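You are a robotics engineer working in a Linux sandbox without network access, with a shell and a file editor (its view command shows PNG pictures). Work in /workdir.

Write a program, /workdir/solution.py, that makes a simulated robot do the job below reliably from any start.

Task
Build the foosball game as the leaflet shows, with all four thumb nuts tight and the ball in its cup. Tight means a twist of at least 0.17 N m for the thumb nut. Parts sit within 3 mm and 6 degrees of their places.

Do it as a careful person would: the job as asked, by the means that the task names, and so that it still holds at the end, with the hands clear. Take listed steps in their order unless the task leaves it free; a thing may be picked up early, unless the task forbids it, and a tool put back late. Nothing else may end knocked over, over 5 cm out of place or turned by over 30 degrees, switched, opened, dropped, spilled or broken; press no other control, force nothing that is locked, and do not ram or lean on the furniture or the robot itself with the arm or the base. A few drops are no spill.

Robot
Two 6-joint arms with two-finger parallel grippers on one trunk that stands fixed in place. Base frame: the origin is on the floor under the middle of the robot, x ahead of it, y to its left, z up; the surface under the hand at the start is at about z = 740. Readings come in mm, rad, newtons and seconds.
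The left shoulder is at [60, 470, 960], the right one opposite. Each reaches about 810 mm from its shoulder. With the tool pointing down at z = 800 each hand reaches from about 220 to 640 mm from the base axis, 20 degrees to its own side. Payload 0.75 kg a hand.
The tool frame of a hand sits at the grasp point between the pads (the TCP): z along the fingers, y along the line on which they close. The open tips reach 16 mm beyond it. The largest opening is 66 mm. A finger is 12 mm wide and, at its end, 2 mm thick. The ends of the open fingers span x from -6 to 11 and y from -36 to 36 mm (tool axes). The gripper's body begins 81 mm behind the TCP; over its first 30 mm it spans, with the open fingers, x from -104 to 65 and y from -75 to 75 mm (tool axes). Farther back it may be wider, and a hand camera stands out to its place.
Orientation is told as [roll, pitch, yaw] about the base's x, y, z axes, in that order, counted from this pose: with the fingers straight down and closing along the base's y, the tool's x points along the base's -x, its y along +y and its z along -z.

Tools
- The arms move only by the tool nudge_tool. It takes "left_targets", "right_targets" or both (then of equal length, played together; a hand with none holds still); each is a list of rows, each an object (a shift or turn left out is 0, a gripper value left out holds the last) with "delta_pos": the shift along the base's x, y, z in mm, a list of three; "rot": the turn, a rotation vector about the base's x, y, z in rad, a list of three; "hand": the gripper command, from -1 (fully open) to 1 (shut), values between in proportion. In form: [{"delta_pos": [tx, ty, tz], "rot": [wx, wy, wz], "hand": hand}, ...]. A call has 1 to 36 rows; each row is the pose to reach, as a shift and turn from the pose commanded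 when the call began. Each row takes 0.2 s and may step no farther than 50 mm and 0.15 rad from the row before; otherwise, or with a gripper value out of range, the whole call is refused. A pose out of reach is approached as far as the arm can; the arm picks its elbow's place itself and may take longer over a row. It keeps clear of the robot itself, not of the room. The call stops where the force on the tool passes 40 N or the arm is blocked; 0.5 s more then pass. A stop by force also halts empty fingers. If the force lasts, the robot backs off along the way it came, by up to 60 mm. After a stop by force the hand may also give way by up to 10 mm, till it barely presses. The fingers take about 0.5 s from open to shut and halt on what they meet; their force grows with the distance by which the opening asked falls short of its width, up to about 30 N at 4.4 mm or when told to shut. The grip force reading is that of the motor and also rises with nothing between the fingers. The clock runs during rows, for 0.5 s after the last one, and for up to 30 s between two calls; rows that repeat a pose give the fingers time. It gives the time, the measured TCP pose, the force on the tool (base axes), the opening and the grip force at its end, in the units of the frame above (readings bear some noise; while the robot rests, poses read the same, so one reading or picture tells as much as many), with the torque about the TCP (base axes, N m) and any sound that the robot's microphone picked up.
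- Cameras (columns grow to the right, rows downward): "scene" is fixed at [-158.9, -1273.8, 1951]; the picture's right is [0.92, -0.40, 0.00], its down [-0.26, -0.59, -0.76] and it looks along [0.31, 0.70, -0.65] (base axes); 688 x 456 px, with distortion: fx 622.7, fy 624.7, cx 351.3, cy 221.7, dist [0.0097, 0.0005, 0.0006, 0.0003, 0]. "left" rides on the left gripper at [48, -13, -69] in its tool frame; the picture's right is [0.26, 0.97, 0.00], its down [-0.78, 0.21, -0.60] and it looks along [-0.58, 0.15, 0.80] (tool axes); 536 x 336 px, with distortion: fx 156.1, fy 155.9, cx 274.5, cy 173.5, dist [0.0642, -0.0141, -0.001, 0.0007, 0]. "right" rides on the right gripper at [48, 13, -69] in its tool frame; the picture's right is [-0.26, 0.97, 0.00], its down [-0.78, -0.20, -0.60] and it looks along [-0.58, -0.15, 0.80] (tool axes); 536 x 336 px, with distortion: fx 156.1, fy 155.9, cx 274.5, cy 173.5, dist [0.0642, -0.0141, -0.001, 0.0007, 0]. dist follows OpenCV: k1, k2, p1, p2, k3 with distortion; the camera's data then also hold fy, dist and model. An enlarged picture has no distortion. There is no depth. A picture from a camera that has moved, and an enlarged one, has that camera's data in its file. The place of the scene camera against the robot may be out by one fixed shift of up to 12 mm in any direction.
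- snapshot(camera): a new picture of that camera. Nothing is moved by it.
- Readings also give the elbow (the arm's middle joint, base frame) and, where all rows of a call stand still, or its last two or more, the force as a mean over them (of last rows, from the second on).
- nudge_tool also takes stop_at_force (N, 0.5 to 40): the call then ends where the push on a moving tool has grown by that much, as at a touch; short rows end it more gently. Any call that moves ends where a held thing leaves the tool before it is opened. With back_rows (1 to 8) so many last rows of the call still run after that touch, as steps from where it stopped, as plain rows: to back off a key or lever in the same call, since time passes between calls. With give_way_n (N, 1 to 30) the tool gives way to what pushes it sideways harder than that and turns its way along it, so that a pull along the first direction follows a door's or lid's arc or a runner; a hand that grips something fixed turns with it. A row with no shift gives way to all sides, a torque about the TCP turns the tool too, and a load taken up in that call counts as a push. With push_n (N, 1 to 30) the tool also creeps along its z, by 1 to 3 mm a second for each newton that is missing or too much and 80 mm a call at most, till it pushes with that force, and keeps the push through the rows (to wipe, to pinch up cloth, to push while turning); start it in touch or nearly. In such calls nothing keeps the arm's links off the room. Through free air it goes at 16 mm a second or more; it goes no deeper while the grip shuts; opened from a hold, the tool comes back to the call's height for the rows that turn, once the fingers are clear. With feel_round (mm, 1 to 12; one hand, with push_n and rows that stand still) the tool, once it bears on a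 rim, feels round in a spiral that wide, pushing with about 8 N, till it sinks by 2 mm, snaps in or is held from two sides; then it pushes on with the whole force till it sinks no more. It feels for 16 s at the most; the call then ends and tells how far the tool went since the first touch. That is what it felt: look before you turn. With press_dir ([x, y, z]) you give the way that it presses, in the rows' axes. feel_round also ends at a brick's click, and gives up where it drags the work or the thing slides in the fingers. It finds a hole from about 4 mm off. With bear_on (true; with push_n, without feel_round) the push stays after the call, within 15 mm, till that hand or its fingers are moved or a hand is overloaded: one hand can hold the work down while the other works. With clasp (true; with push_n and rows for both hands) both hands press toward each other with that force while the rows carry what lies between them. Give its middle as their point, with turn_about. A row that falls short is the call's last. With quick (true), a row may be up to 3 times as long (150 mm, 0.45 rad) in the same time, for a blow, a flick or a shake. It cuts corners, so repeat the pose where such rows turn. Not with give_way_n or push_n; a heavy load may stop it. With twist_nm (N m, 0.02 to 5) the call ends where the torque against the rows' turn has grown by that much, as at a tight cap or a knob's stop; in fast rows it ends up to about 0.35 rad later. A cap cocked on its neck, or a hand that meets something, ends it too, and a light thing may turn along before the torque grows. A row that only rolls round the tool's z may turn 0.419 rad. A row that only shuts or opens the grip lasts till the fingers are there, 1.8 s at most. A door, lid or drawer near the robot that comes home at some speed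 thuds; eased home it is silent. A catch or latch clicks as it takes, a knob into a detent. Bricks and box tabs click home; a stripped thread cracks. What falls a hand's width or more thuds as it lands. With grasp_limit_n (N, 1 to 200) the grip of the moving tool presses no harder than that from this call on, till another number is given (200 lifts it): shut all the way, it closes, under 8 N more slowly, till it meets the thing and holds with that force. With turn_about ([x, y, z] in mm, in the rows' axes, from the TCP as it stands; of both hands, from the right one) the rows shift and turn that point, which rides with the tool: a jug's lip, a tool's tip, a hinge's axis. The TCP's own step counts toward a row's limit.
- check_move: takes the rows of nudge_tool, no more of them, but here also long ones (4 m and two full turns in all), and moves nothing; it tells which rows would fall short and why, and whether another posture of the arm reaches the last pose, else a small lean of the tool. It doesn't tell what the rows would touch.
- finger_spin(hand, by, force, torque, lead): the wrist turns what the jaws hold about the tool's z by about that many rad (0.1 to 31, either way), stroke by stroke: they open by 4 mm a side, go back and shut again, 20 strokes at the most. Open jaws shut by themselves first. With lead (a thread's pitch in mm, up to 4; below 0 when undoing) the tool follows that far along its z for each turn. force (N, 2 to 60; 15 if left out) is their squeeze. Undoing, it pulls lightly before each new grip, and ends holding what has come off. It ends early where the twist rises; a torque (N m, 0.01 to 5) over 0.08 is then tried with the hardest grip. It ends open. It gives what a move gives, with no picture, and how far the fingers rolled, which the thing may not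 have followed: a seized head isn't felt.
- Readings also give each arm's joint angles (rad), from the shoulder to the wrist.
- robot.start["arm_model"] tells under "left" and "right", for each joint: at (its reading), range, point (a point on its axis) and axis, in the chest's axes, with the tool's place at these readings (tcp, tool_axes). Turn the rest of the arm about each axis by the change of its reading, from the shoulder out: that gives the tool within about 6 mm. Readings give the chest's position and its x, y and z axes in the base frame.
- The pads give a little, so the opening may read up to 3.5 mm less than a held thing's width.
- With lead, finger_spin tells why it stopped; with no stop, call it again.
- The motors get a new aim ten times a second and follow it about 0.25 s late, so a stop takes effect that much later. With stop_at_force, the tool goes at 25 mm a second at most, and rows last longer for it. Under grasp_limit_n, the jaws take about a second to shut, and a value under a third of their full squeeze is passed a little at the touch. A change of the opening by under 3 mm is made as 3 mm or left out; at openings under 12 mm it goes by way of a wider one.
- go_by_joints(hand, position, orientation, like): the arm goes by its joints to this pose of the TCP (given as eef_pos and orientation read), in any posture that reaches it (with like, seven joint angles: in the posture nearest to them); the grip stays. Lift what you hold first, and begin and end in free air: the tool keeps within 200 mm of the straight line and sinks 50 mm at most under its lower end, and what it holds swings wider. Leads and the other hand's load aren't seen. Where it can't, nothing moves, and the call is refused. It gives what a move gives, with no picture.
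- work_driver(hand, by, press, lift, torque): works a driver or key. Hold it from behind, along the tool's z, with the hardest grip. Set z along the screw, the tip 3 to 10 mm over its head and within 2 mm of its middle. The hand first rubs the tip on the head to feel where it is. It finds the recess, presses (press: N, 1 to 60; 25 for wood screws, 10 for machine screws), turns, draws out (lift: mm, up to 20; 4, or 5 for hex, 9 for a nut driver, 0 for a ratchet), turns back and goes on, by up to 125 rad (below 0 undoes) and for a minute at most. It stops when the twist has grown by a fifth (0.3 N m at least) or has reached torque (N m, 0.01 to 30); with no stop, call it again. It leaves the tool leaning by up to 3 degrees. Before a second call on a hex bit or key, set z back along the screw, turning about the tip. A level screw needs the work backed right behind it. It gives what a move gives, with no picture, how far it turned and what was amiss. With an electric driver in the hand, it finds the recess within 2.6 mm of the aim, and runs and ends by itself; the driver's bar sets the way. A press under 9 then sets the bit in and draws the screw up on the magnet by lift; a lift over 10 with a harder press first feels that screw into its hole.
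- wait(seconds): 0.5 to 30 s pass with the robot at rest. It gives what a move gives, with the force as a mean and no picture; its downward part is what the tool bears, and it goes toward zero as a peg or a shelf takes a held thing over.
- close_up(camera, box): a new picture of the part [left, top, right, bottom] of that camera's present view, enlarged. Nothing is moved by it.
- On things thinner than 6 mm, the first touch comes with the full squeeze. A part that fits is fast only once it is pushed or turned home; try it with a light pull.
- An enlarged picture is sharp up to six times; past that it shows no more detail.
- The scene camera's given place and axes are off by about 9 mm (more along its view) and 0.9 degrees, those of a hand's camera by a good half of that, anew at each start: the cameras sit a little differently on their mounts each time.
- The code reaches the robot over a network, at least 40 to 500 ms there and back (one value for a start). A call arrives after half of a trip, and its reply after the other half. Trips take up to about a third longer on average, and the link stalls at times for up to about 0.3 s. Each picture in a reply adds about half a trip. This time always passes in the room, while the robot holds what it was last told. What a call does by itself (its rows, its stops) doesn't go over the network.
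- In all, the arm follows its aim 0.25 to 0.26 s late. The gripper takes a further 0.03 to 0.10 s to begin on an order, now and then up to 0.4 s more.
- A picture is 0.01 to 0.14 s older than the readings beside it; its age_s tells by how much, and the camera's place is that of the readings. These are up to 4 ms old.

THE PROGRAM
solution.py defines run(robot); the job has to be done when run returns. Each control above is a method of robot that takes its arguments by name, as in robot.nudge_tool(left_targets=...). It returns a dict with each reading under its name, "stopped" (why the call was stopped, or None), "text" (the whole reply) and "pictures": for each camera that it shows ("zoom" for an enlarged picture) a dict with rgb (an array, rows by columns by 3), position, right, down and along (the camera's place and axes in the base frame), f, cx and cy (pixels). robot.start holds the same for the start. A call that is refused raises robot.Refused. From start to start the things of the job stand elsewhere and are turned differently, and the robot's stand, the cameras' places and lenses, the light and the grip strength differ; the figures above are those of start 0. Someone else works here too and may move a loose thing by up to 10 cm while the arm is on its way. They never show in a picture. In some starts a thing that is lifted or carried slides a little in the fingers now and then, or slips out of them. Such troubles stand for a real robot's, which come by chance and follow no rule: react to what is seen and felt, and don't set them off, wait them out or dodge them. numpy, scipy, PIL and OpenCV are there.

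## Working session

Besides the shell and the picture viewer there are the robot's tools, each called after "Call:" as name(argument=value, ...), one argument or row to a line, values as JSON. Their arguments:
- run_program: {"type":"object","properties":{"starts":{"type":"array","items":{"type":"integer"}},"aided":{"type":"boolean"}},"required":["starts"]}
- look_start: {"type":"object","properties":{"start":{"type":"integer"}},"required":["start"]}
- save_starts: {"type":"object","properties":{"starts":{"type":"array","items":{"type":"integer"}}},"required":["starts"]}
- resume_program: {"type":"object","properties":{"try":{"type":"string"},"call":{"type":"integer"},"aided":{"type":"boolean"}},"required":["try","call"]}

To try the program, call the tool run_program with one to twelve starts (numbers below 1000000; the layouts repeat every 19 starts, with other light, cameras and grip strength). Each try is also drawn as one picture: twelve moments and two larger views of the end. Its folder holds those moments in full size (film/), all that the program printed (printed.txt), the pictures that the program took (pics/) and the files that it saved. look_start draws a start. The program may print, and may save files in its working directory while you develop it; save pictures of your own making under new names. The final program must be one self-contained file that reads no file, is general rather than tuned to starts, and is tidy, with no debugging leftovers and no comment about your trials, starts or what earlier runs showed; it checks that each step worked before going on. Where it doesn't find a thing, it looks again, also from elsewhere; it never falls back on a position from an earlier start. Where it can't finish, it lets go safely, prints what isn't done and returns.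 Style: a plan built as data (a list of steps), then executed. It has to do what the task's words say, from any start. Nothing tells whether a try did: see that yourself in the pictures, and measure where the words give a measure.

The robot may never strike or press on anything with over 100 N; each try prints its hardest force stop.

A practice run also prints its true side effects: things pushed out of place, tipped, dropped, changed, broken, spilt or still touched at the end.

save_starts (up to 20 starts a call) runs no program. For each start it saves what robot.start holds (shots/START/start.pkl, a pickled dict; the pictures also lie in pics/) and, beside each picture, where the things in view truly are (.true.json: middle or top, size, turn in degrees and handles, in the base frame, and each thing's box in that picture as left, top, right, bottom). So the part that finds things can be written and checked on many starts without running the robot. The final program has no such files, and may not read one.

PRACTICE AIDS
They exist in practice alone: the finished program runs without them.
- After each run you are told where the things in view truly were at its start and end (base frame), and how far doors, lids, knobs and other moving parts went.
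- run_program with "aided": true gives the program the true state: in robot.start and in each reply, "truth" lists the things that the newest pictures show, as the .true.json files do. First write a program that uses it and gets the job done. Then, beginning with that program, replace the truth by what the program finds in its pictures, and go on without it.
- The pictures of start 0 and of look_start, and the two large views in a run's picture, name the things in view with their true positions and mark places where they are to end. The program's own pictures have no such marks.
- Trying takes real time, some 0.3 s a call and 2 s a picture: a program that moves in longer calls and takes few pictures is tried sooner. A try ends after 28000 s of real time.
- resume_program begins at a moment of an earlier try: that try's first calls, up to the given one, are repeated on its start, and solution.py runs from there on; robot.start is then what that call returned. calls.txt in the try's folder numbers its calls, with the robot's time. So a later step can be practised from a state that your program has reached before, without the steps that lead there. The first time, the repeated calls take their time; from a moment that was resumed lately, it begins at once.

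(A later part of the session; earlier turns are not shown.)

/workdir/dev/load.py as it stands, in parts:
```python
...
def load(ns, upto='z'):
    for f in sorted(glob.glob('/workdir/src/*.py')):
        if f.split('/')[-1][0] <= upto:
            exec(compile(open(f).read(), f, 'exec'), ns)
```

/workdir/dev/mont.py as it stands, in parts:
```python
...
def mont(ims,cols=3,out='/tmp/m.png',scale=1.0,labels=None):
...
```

```bash
cd /workdir; cat src/d_vision.py src/e_kinematics.py; cat dev/load.py dev/ex.py dev/mont.py
```

```text
# ---------------------------------------------------------------- pictures

def features(rgb):
    """Red against green, blue against green, and brightness, all as logarithms."""
    r, g, b = np.moveaxis(np.log(np.asarray(rgb, np.float32) + 10), -1, 0)
    return np.stack([r - g, b - g, (r + g + b) / 5], -1)


LOOKS = features(list(COLOURS.values()))


class View:
    """One picture, without distortion, and the pose of its camera (x right, y down, z along)."""

    def __init__(self, picture):
        rgb = np.asarray(picture["rgb"])
        self.f, self.centre = float(picture["f"]), np.array([picture["cx"], picture["cy"]], float)
        self.size = np.array(rgb.shape[1::-1])
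        if np.any(picture.get("dist", 0)):
            given = np.array([[self.f, 0, self.centre[0]], [0, picture.get("fy", self.f), self.centre[1]], [0, 0, 1]])
            wanted = np.array([[self.f, 0, self.centre[0]], [0, self.f, self.centre[1]], [0, 0, 1]])
            maps = cv2.initUndistortRectifyMap(given, np.asarray(picture["dist"], float), None, wanted,
                                               tuple(self.size), cv2.CV_32FC1)
            rgb = cv2.remap(rgb, *maps, cv2.INTER_LINEAR, borderMode=cv2.BORDER_REPLICATE)
        self.rgb = rgb
        self.image = features(cv2.GaussianBlur(rgb.astype(np.float32), (0, 0), 0.7))
        axes = np.array([picture["right"], picture["down"], picture["along"]], float).T
        self.pose = pose(picture["position"], Rotation.from_matrix(axes).as_matrix())
        self.fingers = []

    @property
    def eye(self):
        return self.pose[:3, 3]

    def project(self, points):
        local = (np.asarray(points, float) - self.eye) @ self.pose[:3, :3]
        depth = local[..., 2]
        return local[..., :2] / np.maximum(depth, 1.0)[..., None] * self.f + self.centre, depth

    def rays(self, pixels):
        flat = (np.asarray(pixels, float) - self.centre) / self.f
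        return unit(np.concatenate([flat, np.ones(flat.shape[:-1] + (1,))], -1) @ self.pose[:3, :3].T)

    def on_level(self, pixels, height):
        rays = self.rays(pixels)
        return self.eye + rays * ((height - self.eye[2]) / np.minimum(rays[..., 2:], -0.02))

    def shows(self, pixels, margin=2):
        return ((pixels > margin) & (pixels < self.size - 1 - margin)).all(-1)

    def sample(self, pixels):
        pixels = np.asarray(pixels, np.float32)
        return cv2.remap(self.image, pixels[..., 0], pixels[..., 1], cv2.INTER_LINEAR, borderMode=cv2.BORDER_REPLICATE)

    def blockers(self):
        return [(shape, self.pose @ place) for shape, place in self.fingers]


class Outline:
    """The edge points of a shape that a view should show, and how each should look."""

    def __init__(self, view, shape, place, others=(), most=500):
        self.view = view
        rows = shape.edges
        eye = apply(inverse(place), view.eye)
        point, tangent, first, second = rows[:, 0:3], rows[:, 3:6].copy(), rows[:, 6:9], rows[:, 9:12]
        radius, kind, number = rows[:, 12:13], rows[:, 13], rows[:, 14].astype(int)
        sight = eye - point
        facing_first, facing_second = (sight * first).sum(1) > 0, (sight * second).sum(1) > 0
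        across = unit(np.cross(tangent, sight))

        middle = unit(first + second)
        outward = across * np.sign((across * middle).sum(1, keepdims=True))
        outward = np.where((facing_first & facing_second)[:, None], middle, outward)
        inset = (first + second) / (1 + (first * second).sum(1, keepdims=True) + 1e-6)
        seen = np.where((kind == CORNER)[:, None], point + radius * (outward - inset), point)

        curved = (kind == SIDE) | (kind == RING)
        toward = unit(sight - (kind == SIDE)[:, None] * tangent * (sight * tangent).sum(1, keepdims=True))
        u = unit(np.cross(toward, [0.36, 0.48, 0.8]))
        outward = np.where((kind == RING)[:, None], first[:, :1] * u + first[:, 1:2] * np.cross(toward, u),
                           np.cross(first, toward))
        sine = np.clip(radius / np.maximum((sight * toward).sum(1, keepdims=True), 1e-6), 0, 1)
        seen = np.where(curved[:, None], point + radius * (outward * np.sqrt(1 - sine ** 2) + toward * sine), seen)
        tangent[kind == RING] = np.cross(toward, outward)[kind == RING]
        sharp = np.where(curved[:, None], seen, point)

        pixel, depth = view.project(apply(place, seen))
        step = view.project(apply(place, seen + tangent * SAMPLE_STEP))[0] - pixel
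        length = np.linalg.norm(step, axis=1)
        keep = (curved | facing_first | facing_second) & (depth > 20) & view.shows(pixel) & (length > 0.08)
        spacing = max(3.0, length[keep].sum() / (2.5 * most))
        keep &= number % np.ceil(spacing / np.maximum(length, 0.08)).astype(int) == 0
        seen, sharp, pixel, depth, kind = seen[keep], apply(place, sharp[keep]), pixel[keep], depth[keep], kind[keep]
        normal = unit(step[keep]) @ np.array([[0.0, 1.0], [-1.0, 0.0]])
        width = radius[keep, 0] * view.f / depth

        count = len(seen)
        base = view.project(sharp)[0]
        aside = normal * np.where(curved[keep], 1.5 + 0.12 * width, 1.5)[:, None]
        rays = view.rays(np.vstack([base, base - aside, base + aside]))
        bodies = [(shape, place)] + list(others) + view.blockers()
        distance, material, facing, owner = (v.reshape((3, count) + v.shape[1:]) for v in cast(bodies, view.eye, rays))
        own = np.linalg.norm(sharp - view.eye, axis=1)
        slack = np.where(curved[keep], 0.8 + 0.6 * radius[keep, 0], 0.6)
        hidden = ((owner[1:] != 0) & (distance[1:] < own - 4)).any(0)
        change = LOOKS[material[2]] - LOOKS[material[1]]
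        contrast = np.linalg.norm(change, axis=1)
        crease = (facing[1] * facing[2]).sum(1) < 0.8
        stepped = np.abs(np.minimum(distance[1], 1e4) - np.minimum(distance[2], 1e4)) > 12
        keep = (distance[0] > own - slack) & ~hidden & ((contrast > 0.3) | crease | stepped | (kind == LINE))

        self.points, self.normal, self.width = seen[keep], normal[keep], width[keep]
        self.line, self.plain = kind[keep] == LINE, (contrast[keep] <= 0.3) & (kind[keep] != LINE)
        change = np.where(self.line[:, None], LOOKS[MATERIAL["white"]] - LOOKS[MATERIAL["pitch"]], change[keep])
        contrast = np.maximum(np.linalg.norm(change, axis=1), 1e-6)
        self.direction = change / contrast[:, None]
        self.expected = np.select([self.plain, self.line], [0.12, np.clip(self.width / 5, 0.1, 0.5)], 0.45 * contrast)
        self.weight = np.where(self.plain, 0.35, 1.0)

    def __len__(self):
        return len(self.points)

    def profiles(self, place, radius):
        """How much the picture looks like each edge, at whole pixels along its normal."""
        pixel = self.view.project(apply(place, self.points))[0]
        gap = np.where(self.line, np.maximum(1.8, self.width), 1.2)[:, None, None]
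        centres = pixel[:, None] + np.arange(-radius, radius + 1)[:, None] * self.normal[:, None]
        along = (self.normal @ np.array([[0.0, -1.2], [1.2, 0.0]]))[:, None]
        before, here, after = (
            (self.view.sample(centres + side * gap * self.normal[:, None] + along)
             + self.view.sample(centres + side * gap * self.normal[:, None] - along)) / 2 for side in (-1, 0, 1))
        change = np.where(self.line[:, None, None], here - (before + after) / 2, after - before)
        response = np.einsum("nsk,nk->ns", change, self.direction)
        response[self.plain] = np.linalg.norm(change[self.plain], axis=2) - 0.02
        return np.maximum(response / self.expected[:, None], 0) * self.view.shows(centres, 1)

    def slopes(self, place):
        """How far each point moves along its normal, in pixels, for each part of a twist."""
        view = self.view
        world = apply(place, self.points)
        pixel, depth = view.project(world)
        back = -(self.normal * (pixel - view.centre)).sum(1, keepdims=True)
        gradient = np.hstack([self.normal * view.f, back]) @ view.pose[:3, :3].T / depth[:, None]
        return np.hstack([np.cross(world - place[:3, 3], gradient), gradient])

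    def matches(self, place, radius):
        """The offset of the best edge near each point, and its strength from 0 to 1."""
        profile = self.profiles(place, radius + 1)
        inner = profile[:, 1:-1]
        peak = (inner >= profile[:, :-2]) & (inner > profile[:, 2:])
        nearness = np.exp(-0.5 * (np.arange(-radius, radius + 1) / (0.8 * radius)) ** 2)
        best = (np.tanh(inner) * peak * nearness).argmax(1)
        rows = np.arange(len(best))
        low, top, high = (profile[rows, best + k] for k in range(3))
        fine = np.clip((high - low) / np.maximum(2 * (2 * top - low - high), 1e-6), -0.5, 0.5)
        return best - radius + fine, np.clip(1.6 * top - 0.3, 0, 1) * peak[rows, best]


class Fit:
    """A fitted pose; `share` of its `count` expected edge points were found."""

    def __init__(self, place, share=0.0, count=0.0, information=None):
        self.pose, self.share, self.count = place, share, count
        self.information = np.zeros((6, 6)) if information is None else information


def search(outlines, place, root, offset):
    """The best node of a grid over the doubt that is left, and the doubt that remains after it."""
    slopes = np.vstack([o.slopes(place) for o in outlines]) @ root
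    values, vectors = np.linalg.eigh(slopes.T @ slopes / len(slopes))
    sizes = np.sqrt(np.maximum(values, 1e-9))
    step = 1.5
    while np.prod(2 * np.floor(2.2 * sizes / step + 0.3) + 1) > 4000:
        step *= 1.15
    halves = np.floor(2.2 * sizes / step + 0.3)
    nodes = np.stack(np.meshgrid(*[np.arange(-h, h + 1) * step / s for h, s in zip(halves, sizes)]), -1).reshape(-1, 6)
    nodes = nodes[(nodes ** 2).sum(1) < 9] @ vectors.T
    radius = int(min(3 * norm(sizes) + step + 2, 110))
    profiles = np.vstack([np.minimum(o.profiles(place, radius), 1) * o.weight[:, None] for o in outlines])
    profiles = maximum_filter1d(profiles, 2 * int(step * 0.6) + 1, axis=1)
    profiles = cv2.blur(profiles.astype(np.float32), (2 * int(step * 0.5) + 1, 1))
    index = np.clip(np.rint(nodes @ slopes.T).astype(int) + radius, 0, 2 * radius)
    score = profiles[np.arange(len(slopes)), index].mean(1) - 0.006 * ((nodes + offset) ** 2).sum(1)
    return root @ nodes[score.argmax()], root @ vectors * np.minimum(1, 0.7 * step / sizes), norm(np.minimum(sizes, step))


def fit(views, shape, start, doubt, others=(), most=450):
    """Fits a shape to the edges in the views, from a start pose whose twist has the covariance `doubt`."""
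    doubt = doubt + spread(0.01, 0.01)
    prior, first_root = np.linalg.inv(doubt), np.linalg.cholesky(doubt)
    place, root = start, first_root

    def look(points):
        found = (Outline(view, shape, place, others, points) for view in views)
        return [o for o in found if len(o) >= 4]

    for _ in range(4):
        outlines = look(min(most, 220))
        if not outlines:
            return Fit(start)
        twist, root, left = search(outlines, place, root, np.linalg.solve(first_root, difference(place, start)))
        place = moved(place, twist)
        if left < 4.5:
            break
    for stage, (radius, scale) in enumerate(((5, 2.0), (4, 1.2), (3, 0.8), (3, 0.6))):
        if stage % 2 == 0:
            outlines = look(most)
            if not outlines:
                return Fit(start)
        offset, strength = np.hstack([o.matches(place, radius) for o in outlines])
        slopes = np.vstack([o.slopes(place) for o in outlines])
        trust = np.hstack([o.weight for o in outlines])
        gain = min(1.0, 40 / max((trust * strength).sum(), 1)) / 0.5 ** 2
        twist, away = np.zeros(6), difference(place, start)
        for _ in range(4):
            weight = gain * trust * strength / (1 + ((offset - slopes @ twist) / scale) ** 2)
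            information = slopes.T @ (slopes * weight[:, None])
            twist = np.linalg.solve(information + prior, slopes.T @ (weight * offset) - prior @ away)
        place = moved(place, twist)
    found = strength * np.exp(-0.5 * ((offset - slopes @ twist) / 1.3) ** 2)
    return Fit(place, float(found @ trust / trust.sum()), float(trust.sum()), information)


# ---------------------------------------------------------------- arm geometry

class Linkage:
    """The six joints of an arm: base, shoulder, elbow, forearm roll, wrist pitch, wrist roll."""

    def __init__(self, model, chest):
        points = np.array(model["point"], float)
        self.shoulder = points[1] + np.round(chest)
        self.upper, self.fore = norm(points[3] - points[1]), norm(points[5] - points[3])
        self.hand = norm(model["tcp"] - points[5])
        self.roll_limit = model["range"][6][1] - 0.08

    def wrist(self, tool):
        return tool[..., :3, 3] - self.hand * tool[..., :3, 2]

    def angles(self, tool):
        """Joint angles for one tool pose or an array of them, elbow up."""
        x, y, z = np.moveaxis(self.wrist(tool) - self.shoulder, -1, 0)
        base, rise = np.arctan2(y, x), np.arctan2(z, np.hypot(x, y))
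        span = np.minimum(np.sqrt(x * x + y * y + z * z), self.upper + self.fore - 1e-3)
        excess = self.upper ** 2 - self.fore ** 2
        upper = rise + np.arccos(np.clip((span ** 2 + excess) / (2 * self.upper * span), -1, 1))
        fore = rise - np.arccos(np.clip((span ** 2 - excess) / (2 * self.fore * span), -1, 1))
        side = np.stack([-np.sin(base), np.cos(base), 0 * base], -1)
        ahead = np.stack([np.cos(fore) * np.cos(base), np.cos(fore) * np.sin(base), np.sin(fore)], -1)
        fingers = tool[..., :3, 2]
        hinge = unit(np.cross(ahead, fingers))
        twist = np.arctan2((np.cross(side, hinge) * ahead).sum(-1), (side * hinge).sum(-1))
        pitch = np.arccos(np.clip((ahead * fingers).sum(-1), -1, 1))
        roll = np.arctan2((hinge * tool[..., :3, 0]).sum(-1), (hinge * tool[..., :3, 1]).sum(-1))
        return np.stack([base, -upper, upper - fore, twist, pitch, roll], -1)

    def chain(self, angles):
        """The tool pose, and each joint's axis and a point on it."""
        rotation, point, axes, points = np.eye(3), self.shoulder.copy(), [], []
        for angle, axis, length in zip(angles, (EZ, EY, EY, EX, EY, EX), (0, self.upper, self.fore, 0, self.hand, 0)):
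            axes.append(rotation @ axis)
            points.append(point)
            rotation = rotation @ turn(axis * angle)
            point = point + length * rotation[:, 0]
        return pose(point, rotation @ turn(EY * math.pi / 2)), np.array(axes), np.array(points)

    def tool(self, angles):
        return self.chain(angles)[0]

    def jacobian(self, angles):
        tool, axes, points = self.chain(angles)
        return np.vstack([axes.T, np.cross(axes, tool[:3, 3] - points).T])

    def sag(self, angles):
        """Gravity's torque on each joint, in units of its largest on the shoulder."""
        tool, axes, points = self.chain(angles)
        masses = ((0.8, 1, (points[1] + points[2]) / 2), (0.7, 2, (points[2] + points[4]) / 2),
                  (0.8, 5, tool[:3, 3] - 110 * tool[:3, 2] - 10 * tool[:3, 0]))
        torque = np.zeros(6)
        for mass, last, centre in masses:
            torque[:last + 1] -= mass * np.cross(centre - points, axes)[:last + 1, 2] * -1
        return torque / 1000

"""loads the sources into one namespace"""
import glob
def load(ns, upto='z'):
    for f in sorted(glob.glob('/workdir/src/*.py')):
        if f.split('/')[-1][0] <= upto:
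            exec(compile(open(f).read(), f, 'exec'), ns)
"""exploration helpers"""
import numpy as np, pickle, time, os
from scipy.spatial.transform import Rotation as Rot
R0=np.diag([-1.,1,-1])
def pose(r,h):
    return np.array(r[h+'_eef_pos']), Rot.from_euler('xyz',r[h+'_orientation']).as_matrix()@R0
LOG=[]
class Arm:
    def __init__(s,robot,h):
        s.robot,s.h=robot,h
        s.p,s.R=pose(robot.start,h); s.last=robot.start
    def go(s,p,R=None,hand=None,hold=1,step=40,quiet=False,**kw):
        R=s.R if R is None else R
        d=np.array(p)-s.p; w=Rot.from_matrix(R@s.R.T).as_rotvec()
        n=int(max(np.linalg.norm(d)/step,np.linalg.norm(w)/0.14))+1
        rows=[{'delta_pos':list(d*(i+1)/n),'rot':list(w*(i+1)/n)} for i in range(n)]
        rows+= [dict(rows[-1]) for _ in range(hold)]
        if hand is not None:
            for q in rows:q['hand']=hand
        r=s.robot.nudge_tool(**{s.h+'_targets':rows},**kw)
        s.p,s.R=np.array(p,float),R; s.last=r
        pm,Rm=pose(r,s.h)
        if not quiet: print(s.h,'cmd',np.round(s.p,1),'err',np.round(pm-s.p,1),np.round(np.degrees(Rot.from_matrix(Rm@R.T).as_rotvec()),2),'F',r[s.h+'_ft_force'],r[s.h+'_moment'],'open',r[s.h+'_opening'],r[s.h+'_grip_force'],r['stopped'],r['time_s'])
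        return r
    def shot(s,tag,target=None,half=100,camera=None):
        camera=camera or s.h
        if target is None:
            r=s.robot.snapshot(camera=camera); pic=r['pictures'][camera]
        else:
            if camera=='scene': c=s.robot.start['pictures']['scene']; P=c['position']; A=np.array([c['right'],c['down'],c['along']])
            else:
                c=s.robot.start['pictures'][camera]; p0,r0=pose(s.robot.start,s.h); p1,r1=pose(s.last,s.h)
                P=p1+r1@r0.T@(c['position']-p0); A=np.array([c['right'],c['down'],c['along']])@r0@r1.T
            v=A@(np.array(target)-P); u=np.array([c['cx'],c['cy']])+c['f']*v[:2]/v[2]
            H,W=c['rgb'].shape[:2]; hw=min(c['f']*half/v[2],W/2-1); hh=hw*H/W
            u=np.clip(u,[hw,hh],[W-hw,H-hh])
            r=s.robot.close_up(camera=camera,box=[float(u[0]-hw),float(u[1]-hh),float(u[0]+hw),float(u[1]+hh)]); pic=r['pictures']['zoom']
        LOG.append(dict(tag=tag,camera=camera,pic=pic,read={k:v for k,v in s.last.items() if k not in('pictures','text')},cmd=(s.p.copy(),s.R.copy()),truth=r.get('truth')))
        return pic
def save(name='log.pkl'): pickle.dump(LOG,open(name,'wb'))
def E(yaw,lean=0,to=0):
    """tool down, turned by yaw, its tip swung by lean toward azimuth `to`"""
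    a=np.radians(to)
    return Rot.from_rotvec(np.radians(lean)*np.array([np.sin(a),-np.cos(a),0])).as_matrix()@Rot.from_euler('z',yaw,degrees=True).as_matrix()@R0
import numpy as np, cv2
def mont(ims,cols=3,out='/tmp/m.png',scale=1.0,labels=None):
    ims=[cv2.resize(i,None,fx=scale,fy=scale,interpolation=cv2.INTER_AREA if scale<1 else cv2.INTER_CUBIC) if scale!=1 else i for i in ims]
    H=max(i.shape[0] for i in ims);W=max(i.shape[1] for i in ims)
    M=np.zeros((H*((len(ims)+cols-1)//cols),W*cols,3),np.uint8)
    for k,i in enumerate(ims):
        y,x=k//cols*H,k%cols*W
        M[y:y+i.shape[0],x:x+i.shape[1]]=i
        cv2.putText(M,str(labels[k] if labels is not None else k),(x+4,y+16),0,0.55,(255,255,0),2)
    cv2.imwrite(out,M[...,::-1])
```

```bash
cd /workdir; cat dev/dims.py; cat solution.py
```

```text
"""parametric models and multi-view fit of their dimensions"""
import sys,pickle; sys.path.insert(0,'/workdir/dev')
from load import load; load(globals(),'d')
from mont import mont
def draw(view,bodies,others=(),scale=1,match=True):
    im=cv2.resize(view.rgb,None,fx=scale,fy=scale,interpolation=cv2.INTER_CUBIC) if scale!=1 else view.rgb.copy()
    im=np.ascontiguousarray(im)
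    for k,(s,p) in enumerate(bodies):
        o=Outline(view,s,p,list(others)+[b for j,b in enumerate(bodies) if j!=k],900)
        if len(o)<1: continue
        px=view.project(apply(p,o.points))[0]
        off,st=o.matches(p,3)
        for u,d,q in zip((px+0.5)*scale-0.5,off,st):
            c=(0,255,255) if q>0.4 and abs(d)<1.3 else (255,0,255)
            cv2.circle(im,(int(round(u[0]*16)),int(round(u[1]*16))),10,c,-1,cv2.LINE_AA,4)
    return im
def bundle(make,par,items,free,rounds=((5,2),(4,1),(3,.7),(3,.5)),fixpose=None,others=lambda it:()):
    """items: [view,pose] each with its own pose; refines par[free] and the poses"""
    for radius,scale in rounds:
        shape=make(par); K=len(free)
        alts=[]
        for k in free:
            q=dict(par); q[k]+=0.2; alts.append(make(q))
        rows=[]
        for it in items:
            v,p=it[:2]
            o=Outline(v,shape,p,others(it),900)
            if len(o)<10: rows.append(None); continue
            off,st=o.matches(p,radius); px=v.project(apply(p,o.points))[0]
            J=np.zeros((len(o),K))
            from scipy.spatial import cKDTree
            for k,a in enumerate(alts):
                b=Outline(v,a,p,others(it),900); qx=v.project(apply(p,b.points))[0]
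                d,i=cKDTree(np.c_[b.points,np.abs(b.normal)*6]).query(np.c_[o.points,np.abs(o.normal)*6])
                J[:,k]=np.where(d<0.45,((qx[i]-px)*o.normal).sum(1)/0.2,0)
            rows.append((J,o.slopes(p),off,st*o.weight))
        n=K+6*len(items); x=np.zeros(n)
        for _ in range(5):
            H=np.diag(np.r_[np.full(K,0.5),np.tile([1e2]*3+[1e-3]*3,len(items))]); g=np.zeros(n)
            for j,r in enumerate(rows):
                if r is None: continue
                idx=np.r_[:K,K+6*j:K+6*j+6]; A=np.hstack(r[:2]); w=r[3]/(1+((r[2]-A@x[idx])/scale)**2)
                H[np.ix_(idx,idx)]+=A.T@(A*w[:,None]); g[idx]+=A.T@(w*r[2])
            if fixpose is not None:
                for j in range(len(items)): H[K+6*j:K+6*j+6,K+6*j:K+6*j+6]+=fixpose
            x=np.linalg.solve(H,g)
        for k,name in enumerate(free): par[name]+=x[k]
        for j,it in enumerate(items): it[1]=moved(it[1],x[K+6*j:K+6*j+6])
    sd=np.sqrt(np.diag(np.linalg.inv(H)))[:K]
    print({k:'%.2f(%.2f)'%(par[k],s) for k,s in zip(free,sd)})
CAB=dict(sx=70,sy=79,st=103,sr=3,wt=81,px=141,py=43,pt=90.7,pr=2.5,pz=27.4,bx=83.9,by=46.7,qx=102.8,qy=29.1,ix=135,iy=73,ox=147,oy=85,kx=174,ky=33,kz=33,kw=4,kf=24,kb=18,gy=28.5,cx=13,cy=112,cz=63.5,cb=53,cw=3,s1=35,s2=105,sw=4.5,sz=71,bz=10,cr=23,ch=1.8,ex=135,rd=1.0)
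def cabinet(d):
    g=type('g',(),d); S=[box('pitch',(-g.ex,g.ex),(-g.iy,g.iy),(g.pz-4,g.pz)),box('wood',(-g.ix,g.ix),(-g.iy,g.iy),(g.bz,g.pz-4))]; lines=[]
    for s in (-1,1):
        ys=(s*g.iy,s*g.oy)
        S.append(box('wood',(-g.ox,g.ox),ys,(g.bz,g.sz),g.rd))
        cuts=[-g.ox,-g.s2-g.sw,-g.s2+g.sw,-g.s1-g.sw,-g.s1+g.sw,g.s1-g.sw,g.s1+g.sw,g.s2-g.sw,g.s2+g.sw,g.ox]
        for a,b in zip(cuts[::2],cuts[1::2]):
            S.append(hull('wood',[(x,y,z) for y in ys for x,z in ((a,g.sz-3),(b,g.sz-3),(a,g.wt-g.ch),(b,g.wt-g.ch),(a+g.ch,g.wt),(b-g.ch,g.wt))],0.5))
        S.append(box('red' if s<0 else 'blue',(s*g.qx,s*g.ex),(-g.qy,g.qy),(g.pz-1,g.pz+0.05)))
        S.append(box('wood',(s*g.ix,s*g.kx),(-g.ky,g.ky),(g.kb,g.kf),g.rd))
        S.append(box('wood',(s*(g.kx-g.kw),s*g.kx),(-g.ky,g.ky),(g.kf-2,g.kz),g.rd))
        lines.append(painted_line([(s*g.ex,g.by,g.pz),(s*g.bx,g.by,g.pz),(s*g.bx,-g.by,g.pz),(s*g.ex,-g.by,g.pz)],1.2))
        for t in (-1,1):
            S.append(box('wood',(s*g.ix,s*g.ox),(t*g.gy,t*(g.iy+3)),(g.bz,g.wt),g.rd))
            S.append(box('wood',(s*(g.ox-2),s*g.kx),(t*(g.ky-g.kw),t*g.ky),(g.kf-2,g.kz),g.rd))
            S.append(cylinder('steel',(s*g.sx,t*g.sy,g.wt-1),(s*g.sx,t*g.sy,g.st),g.sr,2.0))
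            S.append(cylinder('brass',(s*g.px,t*g.py,g.wt-1),(s*g.px,t*g.py,g.pt),g.pr,2.0))
        S.append(box('wood',(s*(g.cx-g.cw),s*g.cx),(-g.cy,-g.oy+1),(g.cb,g.cz),g.rd*0.6))
    S+=[box('wood',(-g.cx,g.cx),(-g.cy,-g.cy+g.cw),(g.cb,g.cz),g.rd*0.6),box('wood',(-g.cx,g.cx),(-g.oy-g.cw,-g.oy+1),(g.cb,g.cz),g.rd*0.6),box('wood',(-g.cx,g.cx),(-g.cy,-g.oy+1),(g.cb,g.cb+3),g.rd*0.6)]
    lines+=[painted_line([(0,-g.iy,g.pz),(0,g.iy,g.pz)],1.2),painted_circle(np.array([0,0,g.pz]),g.cr,1.2)]
    return Shape(S,lines)
FIN=dict(w0=6,w1=6,t0=2.5,tz=16,a0=0.2,a1=0.3,at=0.55)
def finger(d,grow=0):
    g=type('g',(),d); L=65
    return Shape([hull('finger',[(x,y,g.tz+grow) for x in (-g.w0-grow,g.w1+grow) for y in (-grow,g.t0+grow)]+[(x,y,g.tz-L) for x in (-g.w0-g.a0*L-grow,g.w1+g.a1*L+grow) for y in (-grow,g.t0+g.at*L+grow)])])
def tool_pose(r,h): return pose(r[h+'_eef_pos'],Rotation.from_euler('xyz',r[h+'_orientation']).as_matrix()@DOWN)
_S=pickle.load(open('/workdir/shots/7/start.pkl','rb'))
MOUNT={h:inverse(tool_pose(_S,h))@View(_S['pictures'][h]).pose for h in('left','right')}
MIRROR=np.diag([1.,-1,1,1])
def view_of(l,fs=None):
    v=View(l['pic'])
    if l['camera']!='scene':
        h=l['camera']; v.tool=v.pose@inverse(MOUNT[h]); v.opening=l['read'][h+'_opening']; v.hand=h
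        c=inverse(v.pose)@v.tool; fs=fs or FS
        v.fingers=[(fs,c@m@pose((0,v.opening/2,0))) for m in (np.eye(4),MIRROR)]
    return v
FS=finger(FIN,3)
def shared(make,par,views,free,rounds=((14,6),(10,4),(6,2),(4,1),(3,.7),(3,.5)),prior=None):
    """make(par,view)->(shape,pose,others); refines par[free] on all views"""
    from scipy.spatial import cKDTree
    for radius,scale in rounds:
        A=[];b=[];w=[]
        for v in views:
            s,p,oth=make(par,v); o=Outline(v,s,p,oth,900)
            if len(o)<5: continue
            off,st=o.matches(p,radius); px=v.project(apply(p,o.points))[0]; J=np.zeros((len(o),len(free)))
            for k,name in enumerate(free):
                q=dict(par); q[name]+=0.1; s2,p2,_=make(q,v); o2=Outline(v,s2,p2,oth,900); qx=v.project(apply(p2,o2.points))[0]
                d,i=cKDTree(np.c_[o2.points,np.abs(o2.normal)*6]).query(np.c_[o.points,np.abs(o.normal)*6])
                J[:,k]=np.where(d<0.35,((qx[i]-px)*o.normal).sum(1)/0.1,0)
            A.append(J);b.append(off);w.append(st*o.weight)
        A,b,w=np.vstack(A),np.hstack(b),np.hstack(w); x=np.zeros(len(free))
        for _ in range(6):
            ww=w/(1+((b-A@x)/scale)**2); H=A.T@(A*ww[:,None])+np.eye(len(free))*0.7; x=np.linalg.solve(H,A.T@(ww*b))
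        for k,name in enumerate(free): par[name]+=x[k]
    sd=np.sqrt(np.diag(np.linalg.inv(H)))
    print({k:'%.2f(%.2f)'%(par[k],s) for k,s in zip(free,sd)},'inl %.2f'%(np.sum(w*(np.abs(b-A@x)<1))/len(w)))
exec(open('/workdir/src/e_kinematics.py').read())
def calibrate7(use_cam=True):
    L=pickle.load(open('/workdir/runs/005_start7/log.pkl','rb'))
    par,poses=pickle.load(open('/tmp/cabpar.pkl','rb'))
    ids=[i for i,p,s in pickle.load(open('/tmp/cabposes.pkl','rb')) if 'dist' not in L[i]['pic']]
    P=flat_pose(433.4,-17,740,-90*DEG); out={}
    for h in('left','right'):
        K=Linkage(_S['arm_model'][h],_S['chest position'])
        rd=lambda l,h=h:view_of(l).tool if use_cam else tool_pose(l['read'],h)
        D=[(K.angles(rd(L[i])),P@inverse(p)@View(L[i]['pic']).pose) for i,p in zip(ids,poses) if L[i]['camera']==h]
        def cam(x,q,K=K,h=h):
            b,o,m=x.reshape(3,6)*[[DEG,DEG,DEG,1,1,1],[DEG]*6,[DEG,DEG,DEG,1,1,1]]
            return moved(K.tool(q+o),b)@moved(MOUNT[h],m)
        s=least_squares(lambda x:np.r_[np.ravel([difference(T,cam(x,q))*[3/DEG,3/DEG,3/DEG,1,1,1] for q,T in D]),x*np.repeat([0.5,0.1,0.1],6)],np.zeros(18))
        print(h,use_cam,(s.fun[:-18].reshape(-1,6)/[3,3,3,1,1,1]).std(0).round(2),s.x.round(1))
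        out[h]=lambda l,s=s,cam=cam,K=K,rd=rd:cam(s.x,K.angles(rd(l)))
    return out
def finger(d=None,grow=0):
    g=grow
    return Shape([hull('finger',[(x,y,16+g) for x in (-2.2-g,7.6+g) for y in (-g,1.7+g)]+[(x,y,-44) for x in (-21.4-g,20.5+g) for y in (4.7-g,25+g)])])
FS=finger(grow=0.7)
FOFF={'right':[4.6,3.0,-5.3],'left':[4.7,-2.4,-8]}
def cal_view(l,cal):
    v=view_of(l); v.pose=cal[l['camera']](l); h=l['camera']
    c=inverse(MOUNT[h])@pose(FOFF[h]); fs=finger(grow=1.5)
    v.fingers=[(fs,c@m@pose((0,v.opening/2,0))) for m in (np.eye(4),MIRROR)]
    return v
def goal(d):
    g=type('g',(),d); t=g.t
    S=[box('white',(-g.a,g.a),(-g.b,g.b),(g.h-t,g.h),g.r),box('white',(-g.a,g.a),(-g.b,g.b),(0,t),g.r),box('net',(g.a-2,g.a-0.5),(-g.b+t,g.b-t),(t,g.h-t))]
    for s in(-1,1):
        S.append(box('net',(-g.a+t,g.a-t),(s*(g.b-2),s*(g.b-.5)),(t,g.h-t)))
        for u in(-1,1): S.append(box('white',(u*(g.a-t),u*g.a),(s*(g.b-t),s*g.b),(1,g.h-1),g.r))
    return Shape(S)
def nut(d):
    g=type('g',(),d)
    return Shape([cylinder('black',(0,0,g.hh),(0,0,g.h),g.R,0.2),cylinder('brass',(0,0,0),(0,0,g.hh),g.hr,.2),cylinder('hole',(0,0,-.05),(0,0,g.h+.05),g.r)])
def bar(d,col):
    g=type('g',(),d)
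    S=[box(col,(-g.w,g.w),(-g.l,g.l),(0,g.h),g.r),cylinder('steel',(0,-g.py,g.bz),(0,g.py,g.bz),g.wr)]
    for s in(-1,1):
        S+=[box(col,(-g.pw,g.pw),(s*(g.py-g.pt),s*(g.py+g.pt)),(g.h-1,g.ph),0.6),cylinder('hole',(0,s*g.hy,-.05),(0,s*g.hy,g.h+.05),g.hr)]
    S+=[cylinder('white',(0,k*g.bs-g.bl,g.bz),(0,k*g.bs+g.bl,g.bz),g.br,3.8) for k in range(-2,3)]
    return Shape(S)
def rail(d):
    g=type('g',(),d)
    return Shape([box('rail',(-g.l,g.l),(-g.w,g.w),(0,g.h),g.r)]+[cylinder('hole',(s*g.hx,0,-.05),(s*g.hx,0,g.h+.05),g.hr) for s in(-1,1)])
def rod(d,col,men):
    g=type('g',(),d); k='k' if men==1 else 'f'
    S=[cylinder('steel',(0,g.h1,0),(0,g.end,0),g.r,0.3),cylinder(col,(0,g.h0,0),(0,g.h1,0),g.hr,1.5)]
    S+=[cylinder('black',(0,s*d[k+'b']-g.bw,0),(0,s*d[k+'b']+g.bw,0),g.br,1) for s in(-1,1)]
    for y in ([0] if men==1 else [-g.my,g.my]):
        S+=[box(col,(-g.tx,g.tx),(y-g.ty,y+g.ty),(g.t0,g.t1),2),box('white',(-g.sx,g.sx),(y-g.sy,y+g.sy),(g.s0,g.t0+1),1.5),box(col,(-g.lx,g.lx),(y-g.ly,y+g.ly),(g.l0,g.s0+1),1),
            box('black',(-g.fx+g.fo,g.fx+g.fo),(y-g.fy,y+g.fy),(g.f0,g.l0),1),sphere('skin',(0,y,g.hz),g.hd)]
    return Shape(S)

def rack(d):
    g=type('g',(),d)
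    S=[box('board',(-g.a,g.a),(-g.b,g.b),(0,8),1)]
    for s in(-1,1):
        S.append(box('board',(s*(g.x-g.t),s*(g.x+g.t)),(-g.l,g.l),(7,g.h),1))
    return Shape(S)
def tray(d):
    g=type('g',(),d)
    return Shape([box('board',(-g.a,g.a),(-g.b,g.b),(0,8),1)]+[box('board',(s*(g.x-g.t),s*(g.x+g.t)),(g.y0,g.y1),(7,16),.7) for s in(-1,1)])
import sys; sys.path.insert(0,'/workdir/dev')
from ex import *
def run(robot):
    L,R=Arm(robot,'left'),Arm(robot,'right')
    c=robot.start['pictures']['scene']
    R.go([330,-420,1000],E(0))
    # the left hand in front of the scene camera, fingers across its view
    P=np.array([480,380,1000.])
    v=P-c['position']; v/=np.linalg.norm(v)
    print(v)
    z=np.array([1,0,0.])-v*v[0]; z/=np.linalg.norm(z)
    L.go([400,380,1000],E(0))
    for y in (v,np.cross(z,v),-v):
        Rm=np.array([np.cross(y,z),y,z]).T
        L.go(P,Rm,hold=3); L.shot('grip',P-z*70,150,'scene'); L.shot('grip',P-z*20,70,'scene')
    L.go(P,hand=1,hold=4); L.shot('grip',P-z*20,70,'scene')
    y=np.cross(z,v); L.go(P,np.array([np.cross(y,z),y,z]).T,hold=3);L.shot('grip',P-z*20,70,'scene')
    L.go(P,hand=-1,hold=4)
    L.go([400,380,1000],E(0))
    L.shot('rack',[470,360,780],200,'scene')
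    for t in ([330,440,800],[450,440,790],[560,440,790],[492,384,790]): L.shot('rack',t,80,'scene')
    L.go([300,480,1000],E(0))
    for t in ([263,-248,751],[428,-320,773],[515,-323,760],[466,0,790],[400,100,800]): L.shot('tray',t,110,'scene')
    R.go([300,-320,800],E(90)); R.shot('nut',[263,-248,751],40)
    R.go([265,-270,830],E(100)); R.shot('nut',[263,-248,751],30)
    R.go([300,-240,830],E(190)); R.shot('nut',[263,-248,751],30)
    R.go([265,-200,830],E(-80+360*0)) if 0 else None
    save()
```

View /workdir/start0/pics/000_scene.png

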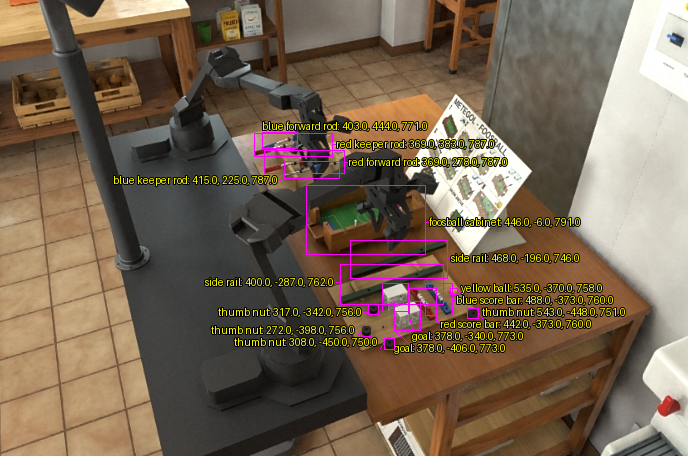

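```bash
cd /workdir; ls shots/0 shots/0/pics; cat shots/0/pics/*scene*.true.json | head -c 5000; nproc; free -m
```

```text
shots/0:
pics
start.pkl

shots/0/pics:
000_left.json
000_left.png
000_left.true.json
000_right.json
000_right.png
000_right.true.json
000_scene.json
000_scene.png
000_scene.true.json
{"time_s": 0.0, "things": [{"name": "foosball cabinet", "centre": [446.0, -6.0, 791.0], "size": [348.0, 197.0, 103.0], "yaw": -179.0, "tilt": 0, "foot_top_z": [740.0, 843.0], "box": [306, 185, 425, 254]}, {"name": "red keeper rod", "centre": [369.0, 383.0, 787.0], "size": [17.0, 270.0, 62.0], "yaw": -90.0, "tilt": 9, "foot_top_z": [755.0, 819.0], "box": [254, 133, 332, 156]}, {"name": "blue forward rod", "centre": [403.0, 444.0, 771.0], "size": [17.0, 270.0, 62.0], "yaw": -79.0, "tilt": 0, "foot_top_z": [740.0, 802.0], "box": [262, 132, 297, 148]}, {"name": "red forward rod", "centre": [369.0, 278.0, 787.0], "size": [17.0, 270.0, 62.0], "yaw": -90.0, "tilt": 0, "foot_top_z": [756.0, 818.0], "box": [264, 150, 344, 173]}, {"name": "blue keeper rod", "centre": [415.0, 225.0, 787.0], "size": [17.0, 270.0, 62.0], "yaw": 90.0, "tilt": 9, "foot_top_z": [755.0, 819.0], "box": [284, 161, 339, 178]}, {"name": "side rail", "centre": [468.0, -196.0, 746.0], "size": [294.0, 18.0, 12.0], "yaw": 1.0, "tilt": 0, "foot_top_z": [740.0, 752.0], "box": [350, 240, 447, 278]}, {"name": "goal", "centre": [378.0, -340.0, 773.0], "size": [32.0, 54.0, 50.0], "yaw": -90.0, "tilt": 0, "foot_top_z": [748.0, 798.0], "box": [382, 283, 408, 311]}, {"name": "red score bar", "centre": [442.0, -373.0, 760.0], "size": [16.0, 108.0, 25.0], "yaw": 0.0, "tilt": 0, "foot_top_z": [748.0, 773.0], "box": [409, 288, 436, 321]}, {"name": "side rail", "centre": [400.0, -287.0, 762.0], "size": [294.0, 18.0, 12.0],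 "yaw": 0.0, "tilt": 0, "foot_top_z": [756.0, 768.0], "box": [340, 264, 443, 304]}, {"name": "goal", "centre": [378.0, -406.0, 773.0], "size": [32.0, 54.0, 50.0], "yaw": -90.0, "tilt": 0, "foot_top_z": [748.0, 798.0], "box": [394, 301, 420, 330]}, {"name": "blue score bar", "centre": [488.0, -373.0, 760.0], "size": [16.0, 108.0, 25.0], "yaw": 0.0, "tilt": 0, "foot_top_z": [748.0, 773.0], "box": [425, 283, 452, 315]}, {"name": "yellow ball", "centre": [535.0, -370.0, 758.0], "size": [18.0, 18.0, 18.0], "yaw": -90.0, "tilt": 0, "foot_top_z": [749.0, 767.0], "box": [450, 288, 457, 294]}, {"name": "thumb nut", "centre": [308.0, -450.0, 750.0], "size": [24.0, 24.0, 16.0], "yaw": -9.0, "tilt": 14, "foot_top_z": [739.0, 761.0], "box": [384, 338, 394, 349]}, {"name": "thumb nut", "centre": [272.0, -398.0, 756.0], "size": [24.0, 24.0, 16.0], "yaw": -90.0, "tilt": 0, "foot_top_z": [748.0, 764.0], "box": [361, 325, 371, 336]}, {"name": "thumb nut", "centre": [317.0, -342.0, 756.0], "size": [24.0, 24.0, 16.0], "yaw": -90.0, "tilt": 0, "foot_top_z": [748.0, 764.0], "box": [368, 304, 378, 314]}, {"name": "thumb nut", "centre": [543.0, -448.0, 751.0], "size": [24.0, 24.0, 16.0], "yaw": 123.0, "tilt": 48, "foot_top_z": [734.0, 768.0], "box": [467, 308, 478, 318]}]}2
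               total        used        free      shared  buff/cache   available
Mem:            3984         291        3691          13         218        3693
Swap:              0           0           0
```

```bash
cd /workdir; cat > dev/truth.py <<'E'
import json,glob
def things(k):
    out={}
    for cam in('scene','left','right'):
        for t in json.load(open(f'/workdir/shots/{k}/pics/000_{cam}.true.json'))['things']:
            out[(t['name'],tuple(t['centre']))]=t
    return list(out.values())
if __name__=='__main__':
    ab={'foosball cabinet':'CAB','red keeper rod':'rk','blue forward rod':'bf','red forward rod':'rf','blue keeper rod':'bk','side rail':'rail','goal':'goal','red score bar':'rbar','blue score bar':'bbar','yellow ball':'ball','thumb nut':'nut'}
    for k in range(14):
        print(k,' '.join('%s(%d,%d,%d|%d%s)'%(ab.get(t['name'],t['name']),*t['centre'],t['yaw'],' t%d'%t['tilt'] if t['tilt'] else '') for t in sorted(things(k),key=lambda t:ab.get(t['name']))))
E
python dev/truth.py
python - <<'E'
import sys,pickle; sys.path.insert(0,'/workdir/dev')
from mont import mont
L=pickle.load(open('/workdir/runs/005_start7/log.pkl','rb'))
ids=[0,1,2,4,6,12,20,46,50]
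mont([L[i]['pic']['rgb'] for i in ids],labels=ids,scale=0.9)
E
```

```text
0 CAB(446,-6,791|-179) ball(535,-370,758|-90) bbar(488,-373,760|0) bf(403,444,771|-79) bk(415,225,787|90 t9) goal(378,-340,773|-90) goal(378,-406,773|-90) nut(308,-450,750|-9 t14) nut(272,-398,756|-90) nut(317,-342,756|-90) nut(543,-448,751|123 t48) rail(468,-196,746|1) rail(400,-287,762|0) rbar(442,-373,760|0) rf(369,278,787|-90) rk(369,383,787|-90 t9)
1 CAB(466,2,791|-16) ball(568,-306,757|86) bbar(538,-323,760|0) bf(492,384,787|88) bk(489,279,787|88 t9) goal(428,-290,773|-90) goal(428,-356,773|-90) nut(322,-371,756|109) nut(592,-385,756|148) nut(263,-248,751|100 t90) nut(416,-404,748|68) rail(490,-183,762|-4) rail(450,-237,762|0) rbar(492,-323,760|0) rf(444,334,787|-92) rk(447,439,787|-92 t9)
2 CAB(456,30,791|175) ball(528,-315,758|-97) bbar(481,-312,760|-6) bf(411,390,787|101) bk(431,287,787|101 t9) goal(376,-267,773|-96) goal(368,-333,773|-96) nut(270,-257,756|-96) nut(260,-327,756|5) nut(277,-390,748|0) nut(308,-318,756|-96) rail(408,-173,762|-6) rail(403,-217,762|-6) rbar(435,-307,760|-6) rf(376,330,787|-79) rk(356,433,787|-79 t9)
3 CAB(470,-64,791|7) ball(585,-370,758|-90) bbar(547,-424,760|174) bf(464,334,787|108) bk(496,234,787|108 t9) goal(302,-342,773|-11) goal(423,-465,768|71 t19) nut(316,-454,748|141) nut(452,-345,756|71) nut(384,-370,756|3) nut(411,-331,756|180) rail(450,-243,762|0) rail(450,-287,762|0) rbar(492,-373,760|0) rf(436,270,787|-72) rk(404,370,787|-72 t9)
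4 CAB(482,-52,791|170) ball(495,-363,757|-124) bbar(538,-373,760|0) bf(396,435,771|-94) bk(466,207,787|91 t9) goal(428,-340,773|-90) goal(428,-406,773|-90) nut(322,-342,756|-90) nut(322,-398,756|-90) nut(367,-342,756|-90) nut(307,-453,748|-43) rail(450,-243,762|0) rail(450,-287,762|0) rbar(570,-451,759|1 t7) rf(419,260,787|-89) rk(418,365,787|-89 t9)
5 CAB(546,20,791|-178) ball(631,-264,758|-91) bbar(584,-265,760|-1) bf(552,415,787|81) bk(536,311,787|81 t9) goal(475,-229,773|-91) goal(473,-295,773|-91) nut(369,-229,756|-91) nut(357,-351,748|48) nut(414,-345,751|-7 t90) nut(416,-252,756|-54) rail(500,-133,762|-1) rail(499,-177,762|-1) rbar(538,-264,760|-1) rf(499,371,787|-99) rk(514,475,787|-99 t9)
6 CAB(439,52,791|8) ball(531,-404,749|-42) bbar(526,-351,760|78) bf(407,375,787|84) bk(397,271,787|84 t9) goal(378,-290,773|-90) goal(391,-410,770|165 t12) nut(296,-284,756|31) nut(272,-348,756|-90) nut(360,-336,756|-50) nut(331,-388,756|48) rail(424,-192,762|179) rail(400,-237,762|0) rbar(442,-323,760|0) rf(356,328,787|-96) rk(366,433,787|-96 t9)
7 CAB(420,-17,791|-90) ball(535,-370,758|-90) bbar(488,-373,760|0) bf(413,343,787|87) bk(407,238,787|87 t9) goal(378,-340,773|-90) goal(378,-406,773|-90) nut(272,-342,756|-90) nut(273,-454,748|12) nut(533,-438,756|117) nut(312,-362,756|71) rail(400,-243,762|0) rail(422,-275,762|0) rbar(442,-373,760|0) rf(364,294,787|-93) rk(370,399,787|-93 t9)
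8 CAB(446,-68,791|-95) ball(535,-420,758|-90) bbar(489,-478,760|-173) bf(420,293,787|88) bk(417,188,787|88 t9) goal(378,-390,773|-90) goal(391,-482,773|134) nut(260,-408,756|-68) nut(264,-503,748|-154) nut(313,-500,750|-74 t14) nut(317,-418,756|-33) rail(400,-293,762|0) rail(400,-337,762|0) rbar(442,-423,760|0) rf(372,243,787|-92) rk(375,348,787|-92 t9)
9 CAB(601,-65,791|174) ball(687,-451,749|151) bbar(667,-390,760|-89) bf(581,347,787|93) bk(586,242,787|93 t9) goal(528,-340,773|-90) goal(525,-396,773|-176) nut(425,-367,756|-168) nut(453,-458,751|-175 t90) nut(504,-454,748|-113) nut(467,-398,756|-90) rail(490,-242,761|-4 t3) rail(550,-287,762|0) rbar(592,-373,760|0) rf(537,293,787|-87) rk(532,398,787|-87 t9)
10 CAB(534,-66,791|-88) ball(554,-457,757|31) bbar(562,-408,760|-96) bf(518,278,787|86) bk(511,173,787|86 t9) goal(469,-397,773|164) goal(478,-456,773|-90) nut(373,-486,756|178) nut(384,-383,756|100) nut(630,-507,751|-10 t90) nut(417,-448,756|-90) rail(500,-293,762|0) rail(500,-337,762|0) rbar(478,-502,752|89) rf(468,229,787|-94) rk(476,334,787|-94 t9)
11 CAB(451,25,791|-177) ball(316,-222,757|-134) bbar(494,-252,760|-178) bf(419,428,787|98) bk(433,324,787|98 t9) goal(379,-230,773|-88) goal(381,-296,773|-88) nut(273,-236,756|-88) nut(275,-292,756|-88) nut(322,-277,756|159) nut(368,-350,748|17) rail(367,-127,762|6) rail(398,-176,762|2) rbar(444,-261,760|2) rf(380,370,787|-82) rk(367,474,787|-82 t9)
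12 CAB(572,112,791|-10) ball(694,-209,758|-89) bbar(647,-212,760|1) bf(575,511,787|90) bk(576,406,787|90 t9) goal(537,-181,773|-89) goal(538,-247,773|-89) nut(612,-304,748|-1) nut(413,-304,748|-124) nut(415,-213,756|-150) nut(525,-299,748|95) rail(558,-83,762|1) rail(558,-127,762|1) rbar(601,-213,760|1) rf(529,459,787|-90) rk(528,564,787|-90 t9)
13 CAB(466,-43,791|-172) ball(408,-499,749|95) bbar(562,-414,760|-3) bf(460,331,787|103) bk(484,228,787|103 t9) goal(454,-375,773|-93) goal(460,-434,773|2) nut(348,-372,756|-93) nut(342,-469,756|-58) nut(393,-374,756|-93) nut(406,-441,756|77) rail(481,-279,762|-3) rail(479,-323,762|-3) rbar(516,-411,760|-3) rf(427,269,787|-77) rk(403,372,787|-77 t9)
```

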